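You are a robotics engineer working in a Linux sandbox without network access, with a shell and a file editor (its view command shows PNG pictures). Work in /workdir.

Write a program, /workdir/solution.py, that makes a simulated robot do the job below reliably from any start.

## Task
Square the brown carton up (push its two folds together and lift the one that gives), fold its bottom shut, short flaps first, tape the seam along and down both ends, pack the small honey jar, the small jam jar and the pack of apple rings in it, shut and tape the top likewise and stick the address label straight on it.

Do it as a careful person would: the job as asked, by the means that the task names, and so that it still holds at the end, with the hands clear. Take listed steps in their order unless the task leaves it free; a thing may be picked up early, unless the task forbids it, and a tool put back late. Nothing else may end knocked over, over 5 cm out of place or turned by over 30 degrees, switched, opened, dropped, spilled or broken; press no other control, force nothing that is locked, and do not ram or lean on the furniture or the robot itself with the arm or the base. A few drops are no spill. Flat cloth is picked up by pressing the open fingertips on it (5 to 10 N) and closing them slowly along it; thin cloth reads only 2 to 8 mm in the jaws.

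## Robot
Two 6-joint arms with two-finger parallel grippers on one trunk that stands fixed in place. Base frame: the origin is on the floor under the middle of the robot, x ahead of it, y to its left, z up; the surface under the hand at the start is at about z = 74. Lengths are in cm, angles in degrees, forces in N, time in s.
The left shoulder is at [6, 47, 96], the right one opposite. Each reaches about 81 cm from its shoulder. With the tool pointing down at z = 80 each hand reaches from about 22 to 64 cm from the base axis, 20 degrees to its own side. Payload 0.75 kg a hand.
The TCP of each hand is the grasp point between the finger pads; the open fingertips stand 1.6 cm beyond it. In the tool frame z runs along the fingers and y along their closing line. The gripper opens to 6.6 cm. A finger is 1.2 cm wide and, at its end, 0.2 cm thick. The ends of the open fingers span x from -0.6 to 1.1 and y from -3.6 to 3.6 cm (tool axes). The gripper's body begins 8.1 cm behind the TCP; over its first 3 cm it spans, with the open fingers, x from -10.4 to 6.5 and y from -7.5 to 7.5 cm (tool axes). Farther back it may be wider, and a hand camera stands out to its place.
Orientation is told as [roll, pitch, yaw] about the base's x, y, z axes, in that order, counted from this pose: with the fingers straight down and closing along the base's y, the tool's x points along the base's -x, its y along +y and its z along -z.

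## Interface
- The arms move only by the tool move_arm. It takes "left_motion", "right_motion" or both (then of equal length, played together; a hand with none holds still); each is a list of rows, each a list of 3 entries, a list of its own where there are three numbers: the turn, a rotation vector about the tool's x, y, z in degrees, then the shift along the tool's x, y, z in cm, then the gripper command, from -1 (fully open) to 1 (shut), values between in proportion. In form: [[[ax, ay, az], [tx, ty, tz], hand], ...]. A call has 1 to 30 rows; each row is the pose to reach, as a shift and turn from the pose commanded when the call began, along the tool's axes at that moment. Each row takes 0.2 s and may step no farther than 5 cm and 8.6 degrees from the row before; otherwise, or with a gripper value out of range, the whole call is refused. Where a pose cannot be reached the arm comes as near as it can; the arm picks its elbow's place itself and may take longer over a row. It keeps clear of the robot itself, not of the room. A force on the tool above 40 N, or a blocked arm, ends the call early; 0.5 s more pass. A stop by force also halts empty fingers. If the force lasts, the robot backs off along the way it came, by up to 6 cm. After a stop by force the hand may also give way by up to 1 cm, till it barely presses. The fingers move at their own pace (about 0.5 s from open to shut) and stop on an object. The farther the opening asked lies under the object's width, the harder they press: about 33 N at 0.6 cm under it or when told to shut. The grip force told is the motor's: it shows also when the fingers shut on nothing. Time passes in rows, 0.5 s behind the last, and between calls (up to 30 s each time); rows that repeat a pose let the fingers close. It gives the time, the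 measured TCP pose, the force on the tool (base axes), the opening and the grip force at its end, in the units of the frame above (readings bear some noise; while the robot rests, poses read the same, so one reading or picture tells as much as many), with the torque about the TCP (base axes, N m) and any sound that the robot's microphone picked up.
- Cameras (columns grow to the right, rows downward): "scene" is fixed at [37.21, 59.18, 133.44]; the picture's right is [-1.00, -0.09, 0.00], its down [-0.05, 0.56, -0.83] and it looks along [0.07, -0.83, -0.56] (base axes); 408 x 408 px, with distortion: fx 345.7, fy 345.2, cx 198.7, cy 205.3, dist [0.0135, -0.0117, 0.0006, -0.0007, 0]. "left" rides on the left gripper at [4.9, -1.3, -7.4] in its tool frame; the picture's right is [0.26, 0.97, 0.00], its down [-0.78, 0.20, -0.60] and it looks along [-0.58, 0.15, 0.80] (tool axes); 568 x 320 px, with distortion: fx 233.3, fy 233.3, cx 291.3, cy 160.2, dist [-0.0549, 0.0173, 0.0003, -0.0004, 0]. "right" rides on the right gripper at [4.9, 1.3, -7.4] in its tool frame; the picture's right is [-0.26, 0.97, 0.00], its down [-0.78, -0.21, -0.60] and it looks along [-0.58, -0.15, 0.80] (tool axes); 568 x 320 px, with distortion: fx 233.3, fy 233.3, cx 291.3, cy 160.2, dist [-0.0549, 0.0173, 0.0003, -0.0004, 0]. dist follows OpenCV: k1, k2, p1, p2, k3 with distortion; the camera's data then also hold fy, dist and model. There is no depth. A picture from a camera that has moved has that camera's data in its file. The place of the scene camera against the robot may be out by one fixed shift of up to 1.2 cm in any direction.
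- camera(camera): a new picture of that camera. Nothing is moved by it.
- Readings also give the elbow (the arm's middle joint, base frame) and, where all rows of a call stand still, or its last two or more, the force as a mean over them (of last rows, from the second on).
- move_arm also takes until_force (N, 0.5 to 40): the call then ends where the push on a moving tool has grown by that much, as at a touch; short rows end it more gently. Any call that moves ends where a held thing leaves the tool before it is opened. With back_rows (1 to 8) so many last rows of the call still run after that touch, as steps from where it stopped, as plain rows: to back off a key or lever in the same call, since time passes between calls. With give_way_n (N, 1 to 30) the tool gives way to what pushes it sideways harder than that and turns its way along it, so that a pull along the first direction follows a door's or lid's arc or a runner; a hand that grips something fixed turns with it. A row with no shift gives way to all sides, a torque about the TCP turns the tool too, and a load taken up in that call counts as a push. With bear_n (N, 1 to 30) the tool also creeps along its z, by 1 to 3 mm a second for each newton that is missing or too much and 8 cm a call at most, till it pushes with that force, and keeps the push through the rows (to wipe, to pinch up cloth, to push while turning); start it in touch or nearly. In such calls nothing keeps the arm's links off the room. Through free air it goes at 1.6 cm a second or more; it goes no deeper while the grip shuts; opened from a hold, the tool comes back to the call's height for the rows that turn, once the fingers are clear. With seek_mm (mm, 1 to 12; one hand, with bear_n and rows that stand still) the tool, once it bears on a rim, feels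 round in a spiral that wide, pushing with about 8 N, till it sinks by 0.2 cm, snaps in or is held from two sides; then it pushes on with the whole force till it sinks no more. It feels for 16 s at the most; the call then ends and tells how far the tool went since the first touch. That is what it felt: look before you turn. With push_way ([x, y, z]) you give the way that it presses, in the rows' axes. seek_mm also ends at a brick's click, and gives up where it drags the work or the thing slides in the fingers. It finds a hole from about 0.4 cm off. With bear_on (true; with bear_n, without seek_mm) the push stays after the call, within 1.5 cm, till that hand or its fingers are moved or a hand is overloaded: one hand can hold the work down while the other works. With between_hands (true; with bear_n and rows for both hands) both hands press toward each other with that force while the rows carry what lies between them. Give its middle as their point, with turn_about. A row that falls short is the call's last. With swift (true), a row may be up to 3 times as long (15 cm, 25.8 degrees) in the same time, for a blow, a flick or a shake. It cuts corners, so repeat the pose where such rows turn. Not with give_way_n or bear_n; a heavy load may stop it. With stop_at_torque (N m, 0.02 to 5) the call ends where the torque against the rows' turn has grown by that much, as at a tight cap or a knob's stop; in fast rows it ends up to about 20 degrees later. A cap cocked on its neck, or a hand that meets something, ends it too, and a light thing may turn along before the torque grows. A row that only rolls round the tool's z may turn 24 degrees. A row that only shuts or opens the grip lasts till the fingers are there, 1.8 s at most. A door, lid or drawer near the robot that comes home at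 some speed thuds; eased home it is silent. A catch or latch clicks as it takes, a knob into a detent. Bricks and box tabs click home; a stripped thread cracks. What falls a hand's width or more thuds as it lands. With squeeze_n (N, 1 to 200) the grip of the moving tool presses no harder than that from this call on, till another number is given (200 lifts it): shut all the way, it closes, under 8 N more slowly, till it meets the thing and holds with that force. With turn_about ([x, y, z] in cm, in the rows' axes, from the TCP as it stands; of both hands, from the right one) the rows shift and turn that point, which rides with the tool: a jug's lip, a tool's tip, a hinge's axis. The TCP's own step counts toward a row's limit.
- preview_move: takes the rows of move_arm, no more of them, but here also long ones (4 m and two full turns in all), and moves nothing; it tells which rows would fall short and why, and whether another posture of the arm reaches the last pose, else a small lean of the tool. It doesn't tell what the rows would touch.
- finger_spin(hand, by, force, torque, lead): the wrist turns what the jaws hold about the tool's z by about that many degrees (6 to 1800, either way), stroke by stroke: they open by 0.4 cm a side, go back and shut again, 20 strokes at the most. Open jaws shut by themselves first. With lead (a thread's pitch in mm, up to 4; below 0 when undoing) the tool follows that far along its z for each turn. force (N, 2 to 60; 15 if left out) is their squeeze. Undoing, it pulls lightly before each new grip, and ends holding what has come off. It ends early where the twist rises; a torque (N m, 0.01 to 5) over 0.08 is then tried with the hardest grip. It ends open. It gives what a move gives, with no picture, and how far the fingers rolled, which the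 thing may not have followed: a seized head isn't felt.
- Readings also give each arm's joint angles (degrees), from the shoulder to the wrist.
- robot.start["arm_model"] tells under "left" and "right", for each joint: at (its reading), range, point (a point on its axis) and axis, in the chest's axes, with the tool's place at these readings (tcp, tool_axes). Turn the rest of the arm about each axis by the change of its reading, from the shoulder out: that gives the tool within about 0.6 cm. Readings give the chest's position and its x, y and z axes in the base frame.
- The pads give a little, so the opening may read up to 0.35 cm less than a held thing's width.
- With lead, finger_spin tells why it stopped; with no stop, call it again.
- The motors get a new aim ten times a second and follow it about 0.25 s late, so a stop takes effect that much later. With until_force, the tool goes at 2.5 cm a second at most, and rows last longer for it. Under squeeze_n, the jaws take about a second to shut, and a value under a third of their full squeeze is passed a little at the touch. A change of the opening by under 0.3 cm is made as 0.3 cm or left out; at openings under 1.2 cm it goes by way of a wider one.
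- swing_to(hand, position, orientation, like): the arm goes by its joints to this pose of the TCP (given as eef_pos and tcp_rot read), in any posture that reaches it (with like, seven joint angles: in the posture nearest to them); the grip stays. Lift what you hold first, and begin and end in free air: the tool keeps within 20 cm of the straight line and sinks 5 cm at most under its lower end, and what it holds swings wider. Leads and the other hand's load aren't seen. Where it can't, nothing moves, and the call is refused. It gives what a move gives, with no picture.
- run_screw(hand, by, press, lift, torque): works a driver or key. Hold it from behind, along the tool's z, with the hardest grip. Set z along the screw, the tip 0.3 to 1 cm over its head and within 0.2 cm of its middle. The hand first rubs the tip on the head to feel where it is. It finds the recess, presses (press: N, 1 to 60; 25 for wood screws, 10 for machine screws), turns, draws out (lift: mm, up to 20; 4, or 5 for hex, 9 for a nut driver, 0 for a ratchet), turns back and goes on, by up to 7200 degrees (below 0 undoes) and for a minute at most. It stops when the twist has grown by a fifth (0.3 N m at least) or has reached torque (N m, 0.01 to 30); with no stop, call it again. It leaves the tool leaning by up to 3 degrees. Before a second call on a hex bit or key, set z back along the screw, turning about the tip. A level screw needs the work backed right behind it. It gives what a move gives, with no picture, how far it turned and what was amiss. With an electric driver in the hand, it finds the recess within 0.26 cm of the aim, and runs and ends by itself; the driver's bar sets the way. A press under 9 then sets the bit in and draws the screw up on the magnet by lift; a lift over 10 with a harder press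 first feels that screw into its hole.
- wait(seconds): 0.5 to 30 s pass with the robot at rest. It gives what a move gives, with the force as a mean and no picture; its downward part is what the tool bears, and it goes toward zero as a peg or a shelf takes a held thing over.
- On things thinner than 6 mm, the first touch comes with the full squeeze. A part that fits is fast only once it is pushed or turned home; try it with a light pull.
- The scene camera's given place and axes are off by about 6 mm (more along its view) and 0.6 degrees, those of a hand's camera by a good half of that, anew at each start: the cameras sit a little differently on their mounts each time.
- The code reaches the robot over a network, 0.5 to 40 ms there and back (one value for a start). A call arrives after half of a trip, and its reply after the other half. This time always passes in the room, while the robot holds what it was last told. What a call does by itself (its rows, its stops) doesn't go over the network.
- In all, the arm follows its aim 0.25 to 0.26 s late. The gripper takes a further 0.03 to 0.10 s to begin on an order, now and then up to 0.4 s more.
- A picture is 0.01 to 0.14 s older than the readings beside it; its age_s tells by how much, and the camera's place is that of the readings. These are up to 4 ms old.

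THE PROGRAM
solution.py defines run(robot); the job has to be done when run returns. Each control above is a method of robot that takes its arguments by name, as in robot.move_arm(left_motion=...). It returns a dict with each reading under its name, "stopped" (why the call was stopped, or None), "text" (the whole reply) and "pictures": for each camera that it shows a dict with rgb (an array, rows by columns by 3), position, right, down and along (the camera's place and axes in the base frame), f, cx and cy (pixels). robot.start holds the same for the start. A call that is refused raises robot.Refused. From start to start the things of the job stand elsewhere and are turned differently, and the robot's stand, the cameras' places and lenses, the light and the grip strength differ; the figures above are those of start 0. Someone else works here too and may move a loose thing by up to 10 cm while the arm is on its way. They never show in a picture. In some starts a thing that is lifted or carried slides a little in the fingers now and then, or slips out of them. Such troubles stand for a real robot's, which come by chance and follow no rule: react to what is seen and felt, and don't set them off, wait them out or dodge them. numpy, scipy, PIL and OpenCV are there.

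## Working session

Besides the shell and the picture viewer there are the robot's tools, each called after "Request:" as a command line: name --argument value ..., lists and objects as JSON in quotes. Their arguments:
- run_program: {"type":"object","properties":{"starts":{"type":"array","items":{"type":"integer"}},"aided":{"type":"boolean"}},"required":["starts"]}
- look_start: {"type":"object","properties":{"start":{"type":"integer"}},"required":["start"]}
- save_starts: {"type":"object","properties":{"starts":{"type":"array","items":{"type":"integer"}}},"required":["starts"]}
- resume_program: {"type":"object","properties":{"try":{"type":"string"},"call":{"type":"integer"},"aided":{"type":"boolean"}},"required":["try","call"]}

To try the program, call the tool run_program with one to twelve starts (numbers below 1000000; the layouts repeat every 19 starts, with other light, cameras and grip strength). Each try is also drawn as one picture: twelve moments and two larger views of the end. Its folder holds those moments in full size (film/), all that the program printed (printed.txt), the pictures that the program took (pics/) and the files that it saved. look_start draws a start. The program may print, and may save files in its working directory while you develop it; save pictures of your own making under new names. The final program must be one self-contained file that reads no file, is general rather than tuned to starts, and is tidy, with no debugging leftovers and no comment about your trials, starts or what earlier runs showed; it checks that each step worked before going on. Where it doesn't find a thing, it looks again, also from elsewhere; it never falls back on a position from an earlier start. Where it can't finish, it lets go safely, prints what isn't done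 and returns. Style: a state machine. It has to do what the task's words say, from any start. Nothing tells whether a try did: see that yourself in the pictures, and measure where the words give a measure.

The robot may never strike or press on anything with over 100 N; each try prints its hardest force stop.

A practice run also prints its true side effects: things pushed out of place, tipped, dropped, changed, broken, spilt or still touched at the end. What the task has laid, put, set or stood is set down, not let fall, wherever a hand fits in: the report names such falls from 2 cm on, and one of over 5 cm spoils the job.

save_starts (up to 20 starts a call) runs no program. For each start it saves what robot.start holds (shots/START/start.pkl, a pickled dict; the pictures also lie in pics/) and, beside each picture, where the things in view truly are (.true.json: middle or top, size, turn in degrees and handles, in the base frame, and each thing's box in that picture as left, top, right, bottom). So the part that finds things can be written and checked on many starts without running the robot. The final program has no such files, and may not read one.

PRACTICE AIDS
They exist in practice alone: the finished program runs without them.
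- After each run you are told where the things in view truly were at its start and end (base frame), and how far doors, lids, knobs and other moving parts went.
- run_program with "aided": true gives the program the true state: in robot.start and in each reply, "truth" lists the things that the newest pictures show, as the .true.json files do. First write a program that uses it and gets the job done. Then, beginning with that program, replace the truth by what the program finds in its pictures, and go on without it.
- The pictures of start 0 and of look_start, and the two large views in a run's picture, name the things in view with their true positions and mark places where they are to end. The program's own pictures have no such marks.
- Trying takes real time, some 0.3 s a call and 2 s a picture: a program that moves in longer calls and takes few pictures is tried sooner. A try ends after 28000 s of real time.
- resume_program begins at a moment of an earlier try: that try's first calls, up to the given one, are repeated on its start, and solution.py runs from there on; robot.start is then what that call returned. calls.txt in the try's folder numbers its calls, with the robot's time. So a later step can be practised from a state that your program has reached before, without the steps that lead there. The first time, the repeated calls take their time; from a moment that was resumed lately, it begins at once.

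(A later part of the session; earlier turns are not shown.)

View /workdir/view/a.png

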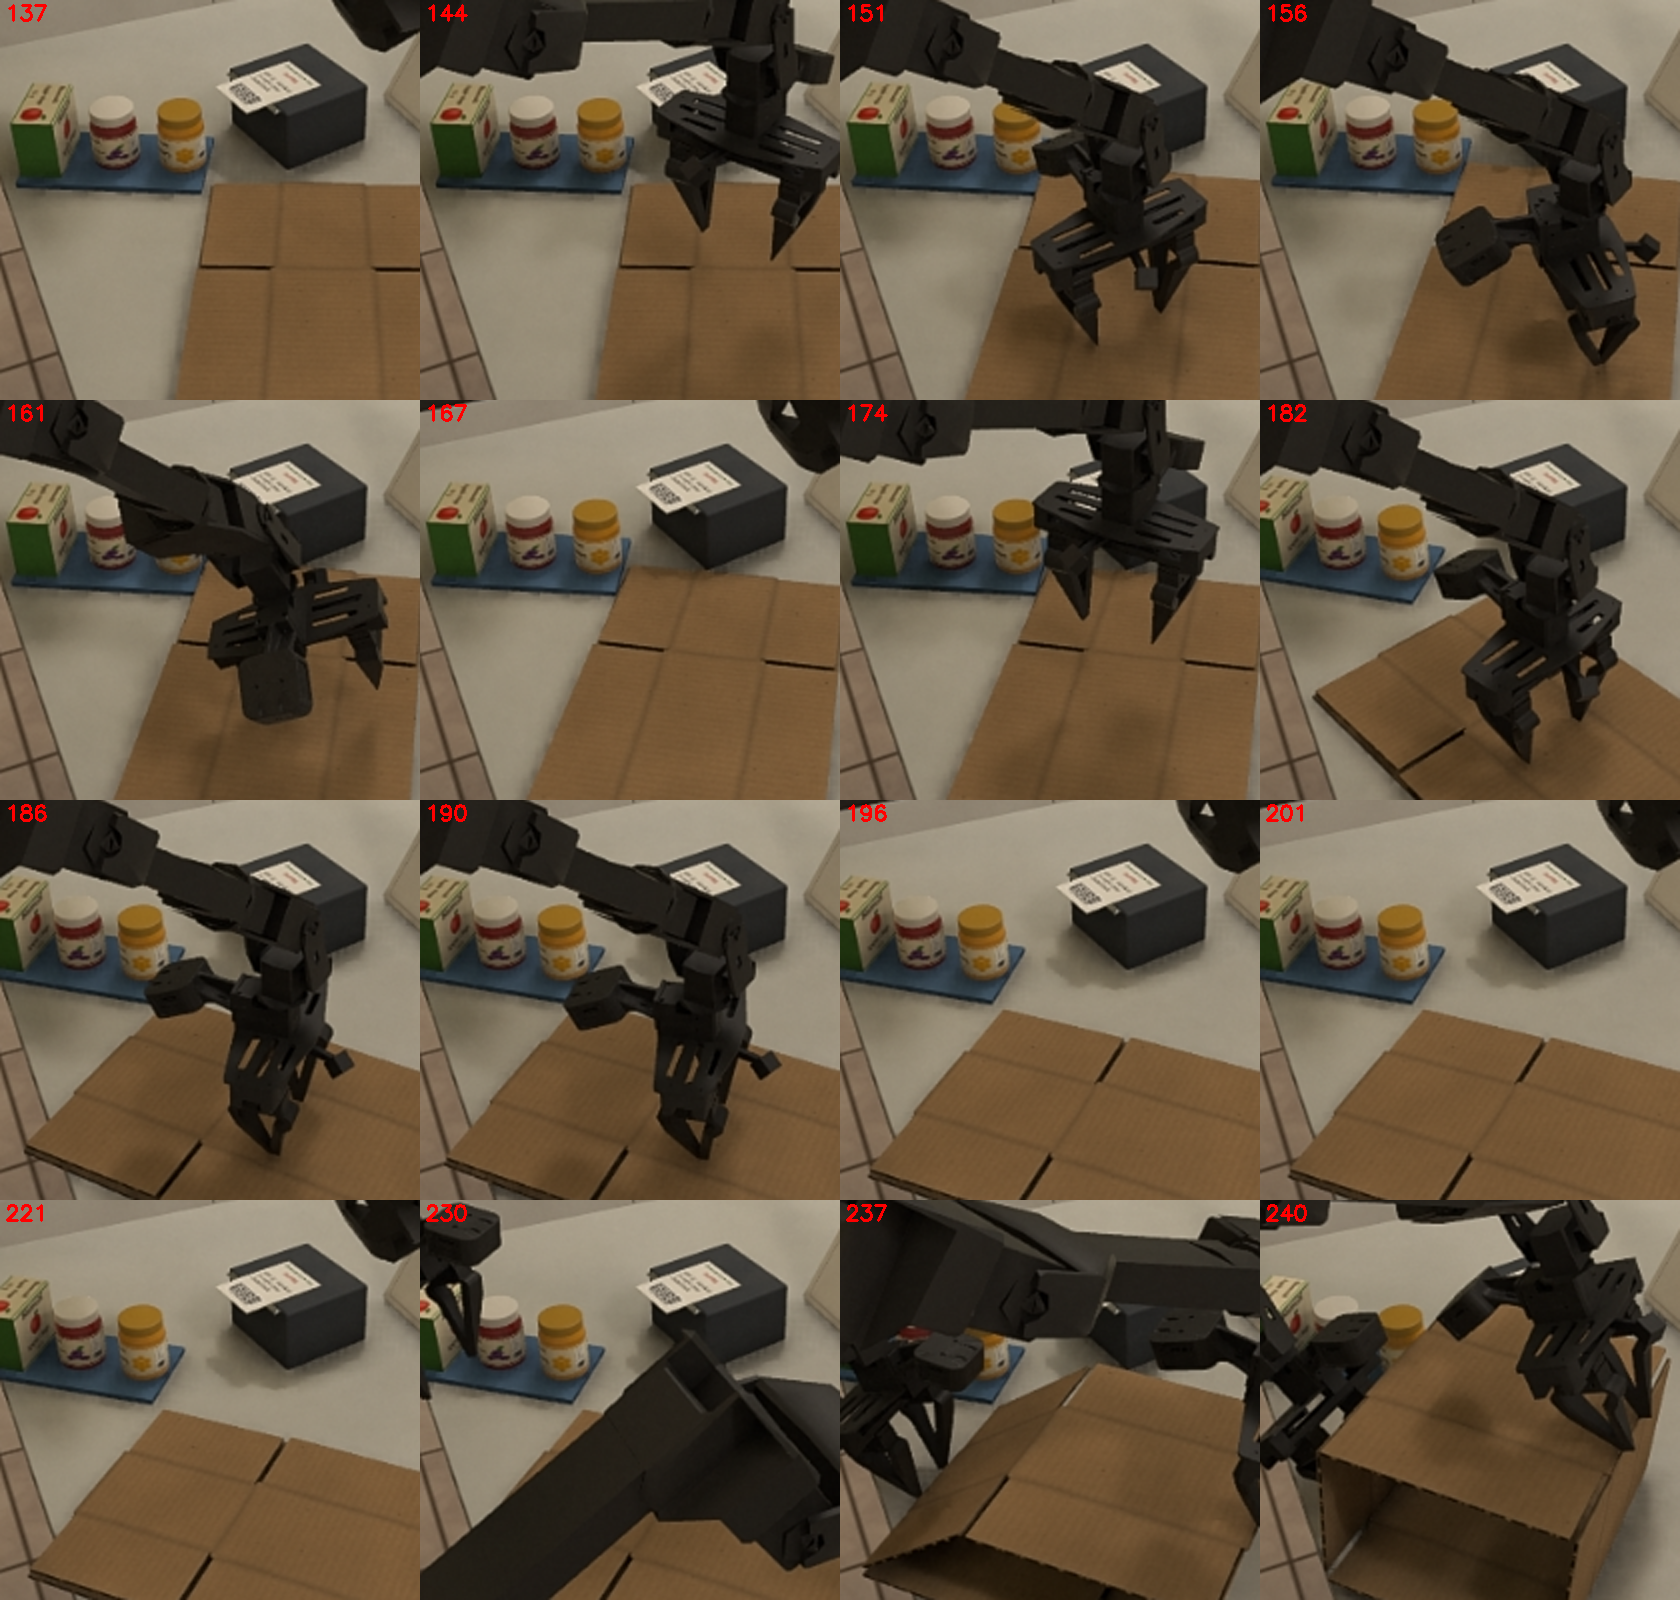

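```bash
cd /workdir && cat dev/dryall.sh; cat dev/dry.py 2>/dev/null | head -120; grep -n "def slack" -A14 dev/src/b_robot.py; grep -n "def glide_way" -A14 dev/src/b_robot.py; grep -n "def glide" -A8 dev/src/b_robot.py | tail -12; grep -n "^PACKING" -B6 -A22 dev/src/e_poses.py
```

```text
cd /workdir; python3 dev/dry2.py 0,1,2,3,4,5,6,7,8,9 "$@" > /tmp/o1 & python3 dev/dry2.py 10,11,12,13,14,15,16,17,18 "$@" > /tmp/o2; wait; cat /tmp/o1 /tmp/o2 | sed -e 's/\. \+/ /g' -e 's/\[ \+/[/g' -e 's/\.\]/]/g'
"""dry.py RUN [CALL]: runs solution.py on a kinematic fake robot, with the truth of that run"""
import sys,os,runpy; sys.path.insert(0,'/workdir/dev')
from lib import *
class Fake:
    class Refused(Exception): pass
    def __init__(s,run,n):
        log=pickle.load(open(glob.glob('/workdir/runs/%s*/log.pkl'%run)[0],'rb')); s.tr={}
        e=[x for x in log if x['n']==n][0] if n else log[0]
        for x in (log[::-1] if not n else [x for x in log if x['n']<=n]):
            for t in x['reply'].get('truth',[]): s.tr[t['name']]=t
        for x in pickle.load(open('/workdir/runs/024_start18/log.pkl','rb')):
            for t in x['reply'].get('truth',[]): s.tr.setdefault(t['name'],t)
        s.pics={x['cam']:x['reply']['pictures'][x['cam']] for x in log if x['kind']=='pic'}
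        s.st=dict(e['last']); s.cmd=dict(e['cmd']); s.k={h:Kin(h) for h in s.cmd}
        s.q={h:np.array(s.st[h+'_joint angles'])[[0,1,3,4,5,6]]*s.k[h].sg for h in s.cmd}; s.start=s.rep(); s.worst={}
    def rep(s): return dict(s.st,truth=list(s.tr.values()),text='',stopped=None,pictures={})
    def put(s,h,M,off=MID,like=None):
        q=s.k[h].ik(M,s.q[h] if like is None else like); s.cmd[h]=M
        if q is None: print('DRY out of reach',h,M[:3,3]); return
        if like is None and abs(q-s.q[h]).max()>25: print('DRY joint jump',h,s.q[h],q)
        s.q[h]=q; m=s.k[h].fk(q-off)
        s.st[h+'_eef_pos']=m[:3,3].tolist(); s.st[h+'_tcp_rot']=R2rpy(m[:3,:3]).tolist(); s.st[h+'_joint angles']=np.insert((q-off)*s.k[h].sg,2,0).tolist()
    def move_arm(s,left_motion=None,right_motion=None,**k):
        for h,m in(('left',left_motion),('right',right_motion)):
            if m:
                C=s.cmd[h]
                for r in m: s.put(h,C@T(r[1],Rv(r[0])))
                n=len(m)
        s.st['clock']+=.2*n+.5
        return s.rep()
    def swing_to(s,hand,position,orientation,like=None):
        s.put(hand,T(position,rpy2R(orientation)),0*MID,s.q[hand] if like is None else np.array(like)[[0,1,3,4,5,6]]*s.k[hand].sg); return s.rep()
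    def camera(s,camera): return dict(s.rep(),pictures={camera:s.pics.get(camera) or dict(rgb=np.zeros((9,9,3),'uint8'),position=[0,0,0],right=X,down=Y,along=Z,f=1,cx=0,cy=0)})
    def wait(s,seconds): return s.rep()
os.makedirs('/tmp/dry',exist_ok=True); os.chdir('/tmp/dry')
import io,contextlib
buf=io.StringIO()
try:
    with contextlib.redirect_stdout(buf): f=Fake(sys.argv[1],int(sys.argv[2]) if len(sys.argv)>2 else 0); runpy.run_path('/workdir/solution.py')['run'](f)
    print('dry ok, t=%.0f'%f.st['clock'])
except Exception as e:
    import traceback; print('DRY FAIL',[x.lineno for x in traceback.extract_tb(e.__traceback__) if 'lib.py' not in x.filename][2:],repr(e))
L=buf.getvalue().split('\n'); print('\n'.join(L if os.environ.get('V') else [l for l in L if 'DRY' in l][:5]))
131:    def slack(self, M):
132-        """Degrees by which a pose lies within reach and away from the straight wrist."""
133-        q = self.solve(M)
134-        return min(self.margin(q * (1, 1, 1, 0, 1, 0)), q[4] - 6)
135-
136-    def reach(self, M, near):
137-        """Joint angles within the limits for a tool pose; where need be, the tool leans about its fingertips."""
138-        q = self.solve(M, near)
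139-        if self.margin(q) >= 1:
140-            return q
141-
142-        def miss(q):
143-            N = self.forward(q)
144-            return np.r_[apply(N, Z * TIP) - apply(M, Z * TIP), to_rotvec(N[:3, :3].T @ M[:3, :3]) / 25]
145-
171:    def glide_way(self, A, B):
172-        return [self.forward(q) for q in self.between(A, B)]
173-
174-    def body(self, q, gap=OPEN):
175-        """Points on the hand and along the forearm."""
176-        M, joints, _ = self.chain(q)
177-        fore = np.linspace(joints[3], joints[2], 6)
178-        return np.vstack([apply(M, hand_points(gap)), fore - 3.5 * Z, fore + 3 * Y, fore - 3 * Y])
179-
180-    def commands(self, targets):
181-        """The poses to command so that the tool gets to each target's pose and exerts its load there."""
182-        q, trend, out = self.q, self.trend, []
183-        for M, load, _ in targets:
184-            new = self.reach(M, q)
185-            moving = abs(new - q) > 0.06
178-        return np.vstack([apply(M, hand_points(gap)), fore - 3.5 * Z, fore + 3 * Y, fore - 3 * Y])
179-
--
247:    def glide(self, hand, M, **options):
248-        """Carry something to a pose so that the joints turn evenly. Rows cannot pass the straight wrist, a swing can."""
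249-        arm = self.arms[hand]
250-        joints = arm.between(arm.goal, M, arm.q)
251-        straight = [i for i, q in enumerate(joints[:-1]) if abs(q[4]) < 14]
252-        if straight:
253-            self.go(hand, [arm.forward(q) for q in joints[:max(straight[0], 1)]], turn=8, **options)
254-            joints = joints[straight[-1] + 1:]
255-            self.swing(hand, joints[0])
109-    return pose(4 * Z, rz(roll) @ leaning(lean, X, camera * (X * cos(lean) + Z * sin(lean))))
110-
111-
112-# For each of the goods: its height, its width in the jaws, the squeeze that it takes, and where it goes in the
113-# carton: u, w and yaw, the lean of the hand that holds it, and the tilt that keeps that hand off the flaps.
114-Good = collections.namedtuple("Good", "height width squeeze u w yaw lean tilt")
115:PACKING = {HONEY.name: Good(6.8, 4.7, 15, -4.6, 3.8, 0, -4, 11),
116-           JAM.name: Good(6.8, 4.7, 15, -3.7, -1.9, 8, 12, 10.5),
117-           PACK.name: Good(7.0, 4.5, 8, 3.9, 1.1, -7, 0, -8)}
118-
119-
120-def packed_foot(good):
121-    """A thing's pose as it touches the carton's floor."""
122-    return pose((good.u, good.w, 2.4 * abs(sin(good.tilt)) - 9.05), rz(good.yaw + 90) @ rx(good.tilt))
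123-
124-
125-def packed_grasp(good):
126-    """The right hand as it stands a thing on the carton's floor."""
127-    return packed_foot(good) @ grasp(good.height * Z, 0, good.lean, 2.2)
128-
129-
130-# The stages of a stroke with the tape gun: the roller's u and z, the gun's tilt, and the push along u and z.
131-TO_WALL = [(15, 3, -40, 0, 0), (13, -2.1, -62, 0, 0)]
132-ON_WALL = [(11.5, -2.1, -62, 0, 0), (11.5, -2.1, -62, -6, 0)]
133-UP_WALL = [(11.5, -1.5, -68, -5, 4), (11.5, 0.5, -68, -5, 4)]
134-ONTO_TOP = [(10.3, 2.2, -45, -5, 1), (9.7, 1.3, -27, -3, -6)]
135-ALONG_TOP = [(7, 1.3, -10, -3, -7), (2, 1.3, -10, -3, -9), (-4, 1.3, 0, -2, -8), (-9.3, 1.4, 25, -1, -7)]
136-OVER_EDGE = [(-10.8, 1.4, 45, 0, -6), (-11.4, 0.4, 60, 5, -5)]
137-DOWN_WALL = [(-11.5, -0.4, 69, 8, -3), (-11.5, -2, 69, 8, -2), (-11.5, -4.3, 64, 8, -1)]
```

```bash
cd /workdir && sed -n 1,150p dev/src/f_bench.py
```

```text
# ---------------------------------------------------------------- getting about and finding things

TABLE_TOP = (pose((40, 0, TABLE - 10)), vec(60, 100, 10), 0)
FURNITURE = [(pose((-10, 0, 60)), vec(25, 70, 23.5), 1.6),  # the robot's base
             (pose((6, -47, 86)), vec(0, 0, 6), 8.5)]  # the foot of its right arm
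WORK_ZONE = vec(40, -16, 82)
OTHER = {"left": "right", "right": "left"}

Hold = collections.namedtuple("Hold", "what pose least")  # what a hand holds, where it took it, and its least width


def supported(support, least=25, share=0.55):
    """Whether enough of an outline was found where the model puts it."""
    found, open_view = np.sum(support, axis=0)
    return found >= least and found >= share * open_view


def zone_round(place, span):
    return [(middle - span, middle + span) for middle in place[:2]]


def table_edge(pictures, inward, offsets, along):
    """At which of some offsets in a direction the pale table begins, judged at some places along its edge."""
    spots = along[:, None, None] * abs(np.cross(inward, Z)) + offsets[:, None] * inward + TABLE * Z
    steps, counts = 0, 10
    for picture in pictures:
        (inner, deeper, outer), seen = picture.project(np.array([spots + way * inward for way in (0.6, 3, -0.6)]))
        shown = seen.all(0) & (picture.share("dark", inner) < 0.5)
        step = np.log((picture.sample(picture.rgb, inner) + 5) / (picture.sample(picture.rgb, outer) + 5))[..., 2]
        steps += (shown * np.clip(4 * step, -1, 1) * picture.share("pale", inner) * picture.share("pale", deeper)).sum(0)
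        counts += shown.sum(0)
    if np.max(steps / counts) < 0.35:
        raise Trouble("the table's edge is not found")
    return offsets[np.argmax(steps / counts)]


def merit(result):
    """The samples of its outline that a fit has found, less those that it has missed."""
    found, open_view = np.sum(result[2], axis=0)
    return 2 * found - open_view


class Bench:
    """The robot together with what it knows of the things on the table."""

    def __init__(self, robot):
        self.rig = Rig(robot)
        self.arms = self.rig.arms
        self.eyes = Eyes(self.rig)
        self.perches = {}
        self.near_edge, self.right_edge = 20, -66  # of the table; until they are seen, those that leave the arms least room
        self.places = {}  # of the things, by name
        self.carton = None  # the carton's place as the last step should have left it,
        self.before = None  # and as it was last seen
        self.pictures = []  # in which it was last seen
        self.doubted = None  # its place when a glance last failed to confirm it
        self.lost = set()  # things that are no longer at their places
        self.astray = set()  # goods that have slipped from a hand or are not found standing
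        self.contents = []  # the solids of what is packed, in the carton's frame
        self.holds = {}  # by hand

    @property
    def lying(self):
        return len(self.carton) == 4

    @property
    def frame(self):
        """Of the lying carton the middle as it lay flat, of the standing one the middle of its rim."""
        return planar(*self.carton[:3 if self.lying else 4])

    # ------------------------------------------------------------ room to move

    def counter(self):
        """The counter that abuts the table on the right, with what stands on it, and the low stand in front of it."""
        corner = pose((self.near_edge, self.right_edge, 0))
        return [(corner @ pose((60, -30, 90)), vec(30, 30, 45), 1.5), (corner @ pose((14, -30, 60)), vec(16, 30, 30), 0)]

    def solids(self, without=()):
        """The furniture and the things on the table. The placard that leans behind the work is taken to be just beyond them all."""
        things = [(thing, solid) for thing in THINGS if thing.name in self.places for solid in thing.solids(self.places[thing.name])]
        foot = max([70] + [M[0, 3] + abs(M[0, :3]) @ half + radius for _, (M, half, radius) in things])
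        placard = pose((foot, -12, TABLE), ry(22)) @ pose((10, 0, 15)), vec(10, 36, 20), 0
        return FURNITURE + [placard] + self.counter() + [solid for thing, solid in things if thing not in without]

    def carton_solids(self):
        return [] if self.carton is None else [carton_solid(carton_model(self.carton))]

    def room(self, hand, poses, solids, gap=OPEN):
        """The least room that a hand has at some poses; six degrees of reach count as a centimetre."""
        slack = min(self.arms[hand].slack(M) for M in poses) / 6
        return slack if slack < -1 else min(slack, clearance(np.vstack([apply(M, hand_points(gap)) for M in poses]), solids))

    def arm_solids(self, hand):
        M, joints, _ = self.arms[hand].chain(self.arms[hand].q)
        fore = pose((joints[2] + joints[3]) / 2, aim(joints[3] - joints[2], Z + X))
        return [(M @ pose((-3, 0, -14)), vec(10, 7.5, 6.5), 1), (M @ pose((0, 0, -3)), vec(2, 4, 4.6), 1), (fore, vec(0, 0, 15), 5)]

    def apart(self, hand, poses):
        """How far a hand stays from the other arm at some poses."""
        return clearance(np.vstack([apply(M, hand_points()) for M in poses]), self.arm_solids(OTHER[hand]))

    def travel(self, hand, way):
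        """Bring a hand to the start of a way. If the other one is perched too close to that way, it takes a perch farther back."""
        other = OTHER[hand]
        for _ in range(2):
            if self.perched(other) and self.apart(hand, way) < 2:
                self.perches[other] = backed(self.perches[other], 7)
                self.park(other)
        self.rig.travel(hand, way, [TABLE_TOP] + self.solids() + self.carton_solids() + self.arm_solids(other))

    def open_air(self, hand, M, floor=93):
        """Whether a pose is easy to take and well above everything on the table."""
        arm = self.arms[hand]
        q, points = arm.solve(M), apply(M, hand_points())
        return (arm.margin(q) > 8 and q[4] > 20 and np.all(points > (16, -66, floor)) and points[:, 0].max() < 60
                and clearance(points, self.counter()) > 3)

    def choose_perches(self, scene):
        """For each idle hand a pose from which it sees the work without hiding it from the scene camera."""
        zone = cv2.convexHull(scene.project(grid([26, 56], [-38, 0], [TABLE, 91]))[0].astype(np.float32))
        for hand, ys in (("left", (36, 44, 52)), ("right", (-28, -34))):
            arm, options = self.arms[hand], []
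            for offset in grid([-20, -10, 0, 10], ys, [22, 30, 38, 46]):
                for roll in heading(offset) + vec(40, 90, 140):
                    M = self.eyes.viewpoint(hand, WORK_ZONE, offset, roll)
                    if self.open_air(hand, M, 98):
                        q = arm.solve(M)
                        pixels = scene.project(np.vstack([arm.body(q), np.linspace(arm.shoulder, arm.chain(q)[1][2], 12)]))[0]
                        inside = vec(*(cv2.pointPolygonTest(zone, (float(u), float(v)), True) for u, v in pixels))
                        options.append((np.maximum(inside + 12, 0).mean() + np.linalg.norm(offset) / 20 + abs(q[[3, 5]]).sum() / 300, M))
            self.perches[hand] = min(options, key=lambda option: option[0])[1]

    def perched(self, hand):
        return np.all(vec(*distance(self.arms[hand].tool, self.perches[hand])) < (5, 12))

    def park(self, *hands):
        for hand in hands:
            if not self.perched(hand):
                self.travel(hand, [self.perches[hand]])
            if self.arms[hand].jaws != OPEN:
                self.rig.go(hand, jaws=OPEN, hold=1, squeeze_n=200)

    def withdraw(self, hand):
        """Draw an empty hand back and up from whatever it touches."""
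        M = self.arms[hand].tool
        if apply(M, hand_points())[:, 2].min() < 96:
            self.rig.go(hand, [M, shifted(backed(M, 2), Z), shifted(backed(M, 5), 8 * Z)], 0, step=1.5)

    # ------------------------------------------------------------ holding
```

```bash
cd /workdir && cat dev/dry2.py; sed -n 150,185p dev/src/f_bench.py; sed -n 160,172p dev/src/b_robot.py; sed -n 205,262p dev/src/b_robot.py
```

```text
"""dry2.py LAYOUTS [stop=STATE] [v=1]: kinematic dry run with perfect perception; prints least room/margins per state"""
exec(open('/workdir/dev/vlib.py').read())
import traceback
LAY=pickle.load(open('/workdir/dev/layouts.pkl','rb')); O=dict(a.split('=') for a in sys.argv[2:])
ST0=pickle.load(open('/workdir/shots/0/start.pkl','rb'))
Arm.STIFFNESS=Arm.STIFFNESS*1e6
class Fake:
    class Refused(Exception): pass
    def __init__(s):
        s.start=ST0; s.st={k:v for k,v in ST0.items() if k!='pictures'}; s.k={h:Arm(h,ST0) for h in HANDS}; s.q={h:a.q for h,a in s.k.items()}; s.cmd={h:a.told for h,a in s.k.items()}; s.n=0; s.reset(); s.job=None
    def reset(s): s.worst={}
    def note(s,k,v):
        if v<s.worst.get(k,(99,))[0]:
            fr=sys._getframe(1); w=''
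            while fr:
                if fr.f_code.co_name==s.state: w=fr.f_lineno
                fr=fr.f_back
            s.worst[k]=v,w
    def rep(s): s.n+=1; return dict(s.st,text='heard: rip',stopped=None)
    def put(s,h,q):
        a=s.k[h]; s.q[h]=q; M=a.forward(q); s.st[h+'_eef_pos']=M[:3,3]; s.st[h+'_tcp_rot']=Rotation.from_matrix(M[:3,:3]@DOWN).as_euler('xyz',degrees=True); s.st[h+'_joint angles']=np.insert(q*a.signs,2,0)
        s.note('lim'+h[0],a.margin(q)); s.note('q5'+h[0],abs(q[4]))
        if s.job.places: s.note('room'+h[0],clearance(a.body(q,s.job.arms[h].jaws),s.job.solids(s.without())))
        o=HANDS[h=='left']; P,Q=a.body(q)[::2],s.k[o].body(s.q[o])[::2]; s.note('hands',np.linalg.norm(P[:,None]-Q,axis=2).min())
    def without(s): return {'take_gun':[GUN],'tape':[GUN],'return_gun':[GUN],'hand_over':GOODS,'put_in':GOODS,'take_label':[FEEDER]}.get(s.state,())
    def move_arm(s,left_motion=None,right_motion=None,**k):
        ms={h:m for h,m in(('left',left_motion),('right',right_motion)) if m}; C=dict(s.cmd)
        for i in range(len(next(iter(ms.values())))):
            for h,m in ms.items():
                s.cmd[h]=M=C[h]@pose(m[i][1],from_rotvec(m[i][0])); q=s.k[h].solve(M,s.q[h])
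                if q[2]<14: s.note('unreach'+h[0],-1); continue
                s.note('jump'+h[0],40-abs(q-s.q[h]).max()); s.put(h,q-Arm.SAG); s.st[h+'_finger_gap']=3.3*(1-m[i][2])
        return s.rep()
    def swing_to(s,hand,position,orientation,like):
        s.cmd[hand]=M=pose(position,Rotation.from_euler('xyz',orientation,degrees=True).as_matrix()@DOWN); q0=s.q[hand]; q=s.k[hand].solve(M,np.delete(like,2)*s.k[hand].signs)
        for x in np.linspace(q0,q,6)[1:]:
            w=s.worst.get('q5'+hand[0]); s.put(hand,x); s.worst.pop('q5'+hand[0],0)
            if w: s.worst['q5'+hand[0]]=w
        return s.rep()
    def wait(s,seconds): return s.rep()
class Dry(Job):
    def look(s): return []
    def find_carton(s): s.carton=np.array(s.carton,float); s.before=s.carton.copy()
    def tape_seen(s): return np.ones(14)
    def see_label(s): return np.eye(4)
    def check_label(s): s.labelled=True; return "assess"
    def step(s,state): s.visits[state]+=1; assert s.visits[state]<60; return getattr(s,state)()
    def close_look(s,thing,hand): return np.eye(4)
    def check_grip(s,*a): pass
    def miss(s,hand): return np.zeros(3)
    def find_things(s,*a): pass
    def see_gun(s): pass
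    def confirm_carton(s,*a): pass
    def gone(s,t): return False
    def shot(s): pass
exec(open('/workdir/dev/dryhooks.py').read())
EDGES=list(zip([25.25,25,25,25,20,29.75,24.5,25.5,30.75,25.25,24.75,24.75,24.75,24.5,25.25,20,25,30,24.75],[-76,-76,-86.3,-70.2,-71.2,-81.2,-71,-81.3,-75.7,-86,-71.4,-66.1,-76.2,-70.7,-76,-71.5,-80.2,-81,-70.7]))
_reach=Arm.reach
def reach(s,M,near):
    q=_reach(s,M,near); f.note('eas'+s.hand[0],-distance(s.forward(q),M)[1]); return q
Arm.reach=reach
for st in (range(19) if sys.argv[1]=='all' else map(int,sys.argv[1].split(','))):
    f=Fake(); job=f.job=Dry(f); f.state='park'; job.choose_perches(Picture('scene',dict(ST0['pictures']['scene'],**(json.load(open('/workdir/runs/%s/pics/000_scene.json'%O['scene'])) if 'scene' in O else {})))); p0=dict(job.perches); job.park(*HANDS)
    job.places={k:np.array(v) for k,v in LAY[st]['places'].items()}; job.carton=np.r_[LAY[st]['flat'],2]; job.gun_home=job.places[GUN.name]; job.near_edge,job.right_edge=EDGES[st]; job.eyes.take=lambda eye:None; state='assess'; t0=time.time(); out=[]
    if 'goto' in O: state=O['goto']; prepare(job,state)
    try:
        while state not in('done',O.get('stop')):
            f.state=state; f.reset(); t1=time.time(); new=job.step(state)
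            bad=['%s %.1f@%s'%(k,*v) for k,v in f.worst.items() if v[0]<{'eas':-4,'lim':-1,'q5':10,'roo':-0.1,'han':2.5,'jum':15,'unr':0}[k[:3] if k[:2]!='q5' else 'q5']]
            info=describe(job,state,new)
            for h in HANDS:
                if p0[h] is not job.perches[h]: info+=' PERCH-%s%s'%(h,job.perches[h][:3,3].round()); p0[h]=job.perches[h]
            if bad or info or 'v' in O: out.append('%s%s%s%s'%(state,info,' [%s]'%', '.join(bad) if bad else '',' %.0fs'%(time.time()-t1) if time.time()-t1>8 else ''))
            state=new
    except Exception as e: out.append('FAIL %s %r %s'%(state,e,[x.lineno for x in traceback.extract_tb(e.__traceback__)][2:]))
    print(st,' | '.join(out),'n=%d'%f.n,flush=True)

    def miss(self, hand):
        """Where a hand's fingertips are, from where they were sent."""
        arm = self.arms[hand]
        return apply(arm.tool, Z * TIP) - apply(arm.goal, Z * TIP)

    def grip(self, hand, what, squeeze, least, most):
        """Shut a hand on something of a known width."""
        self.holds[hand] = Hold(what, self.arms[hand].goal, least)
        self.rig.go(hand, jaws=0, hold=6, squeeze_n=squeeze)
        if self.arms[hand].gap > most:
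            self.release(hand, OPEN)
            raise Trouble(f"the {hand} hand has not met the {what} as it should")
        self.check_grip(hand)

    def holding(self, hand):
        return hand in self.holds and self.arms[hand].gap >= self.holds[hand].least

    def check_grip(self, hand):
        if not self.holding(hand):
            raise Trouble(f"the {hand} hand, open by {self.arms[hand].gap} cm, does not hold the {self.holds[hand].what}")

    def release(self, hand, jaws):
        del self.holds[hand]
        self.rig.go(hand, jaws=min(jaws, OPEN), hold=3, squeeze_n=200)

    # ------------------------------------------------------------ looking

    def look(self):
        """Pictures from the scene camera and from each hand that rests on its perch."""
        return [self.eyes.take(eye) for eye in ["scene"] + [hand for hand in HANDS if self.perched(hand)]]

    def views(self, hand, target, count, reach=(34, 44), side=Z, scatter=0, slant=45):
        """Pictures of a target's side from postures that differ as much as they can."""
        arm, chance, options = self.arms[hand], self.eyes.chance, []
        floor = 93 if self.carton is None or self.lying and self.carton[3] < 20 else 102
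            options.append((100 * min(least, 5) + 10 * min(least, 30) - abs(start - self.q).sum(), start))
        return self.reach(way[0], max(options, key=lambda option: option[0])[1])

    def between(self, A, B, near=None):
        """Evenly spaced joint angles from pose A to pose B, in those wrist postures that lie closest together."""
        a, b = self.solve(A, near), self.solve(B)
        pairs = itertools.product([a, self.flipped(a)] if near is None else [a], [b, self.flipped(b)])
        a, b = min(pairs, key=lambda pair: abs(pair[1] - pair[0]).sum() - 50 * sum(min(self.margin(q), 0) for q in pair))
        a, b = self.reach(A, a), self.reach(B, b)
        return np.linspace(a, b, int(abs(b - a).max() / 10) + 3)

    def glide_way(self, A, B):
        return [self.forward(q) for q in self.between(A, B)]

    def __init__(self, robot):
        self.robot = robot
        self.arms = {hand: Arm(hand, robot.start) for hand in HANDS}
        self.heard = []

    def call(self, control, **arguments):
        try:
            reply = getattr(self.robot, control)(**arguments)
        except self.robot.Refused as refusal:
            raise Trouble(f"{control} was refused: {refusal}") from refusal
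        for arm in self.arms.values():
            arm.read(reply)
        for line in reply["text"].splitlines():
            if line.startswith("heard:"):
                self.heard += [sound.strip() for sound in line[6:].split(",")]
        return reply

    def wait(self, seconds):
        self.call("wait", seconds=seconds)

    def swing(self, hand, q, splits=3):
        """Go to a posture by the joints; a swing that is refused is made in halves."""
        arm = self.arms[hand]
        M = arm.as_told(q - arm.offset)
        turn = Rotation.from_matrix(M[:3, :3] @ DOWN).as_euler("xyz", degrees=True)
        try:
            reply = self.call("swing_to", hand=hand, position=M[:3, 3].tolist(), orientation=turn.tolist(),
                              like=np.insert((q - arm.offset) * arm.signs, 2, 0).tolist())
        except Trouble:
            if not splits:
                raise
            self.swing(hand, (arm.q + q) / 2, splits - 1)
            return self.swing(hand, q, splits - 1)
        arm.command, arm.goal, arm.load = M, arm.forward(q), np.zeros(6)
        if reply["stopped"]:
            arm.rest()
            raise Stopped(reply["stopped"])

    def go(self, hand, poses=None, force=None, jaws=None, **options):
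        self.move({hand: (poses, force, jaws)}, **options)

    def glide(self, hand, M, **options):
        """Carry something to a pose so that the joints turn evenly. Rows cannot pass the straight wrist, a swing can."""
        arm = self.arms[hand]
        joints = arm.between(arm.goal, M, arm.q)
        straight = [i for i, q in enumerate(joints[:-1]) if abs(q[4]) < 14]
        if straight:
            self.go(hand, [arm.forward(q) for q in joints[:max(straight[0], 1)]], turn=8, **options)
            joints = joints[straight[-1] + 1:]
            self.swing(hand, joints[0])
        self.go(hand, [arm.forward(q) for q in joints], turn=8, **options)

    def move(self, ways, step=2.5, turn=6.0, hold=0, insist=False, **options):
        """Play a way (poses, loads, openings) for one hand or for each, in rows of at most step and turn.

        With insist it goes on after a few stops, as the joints' friction alone can cause them.
        """
```

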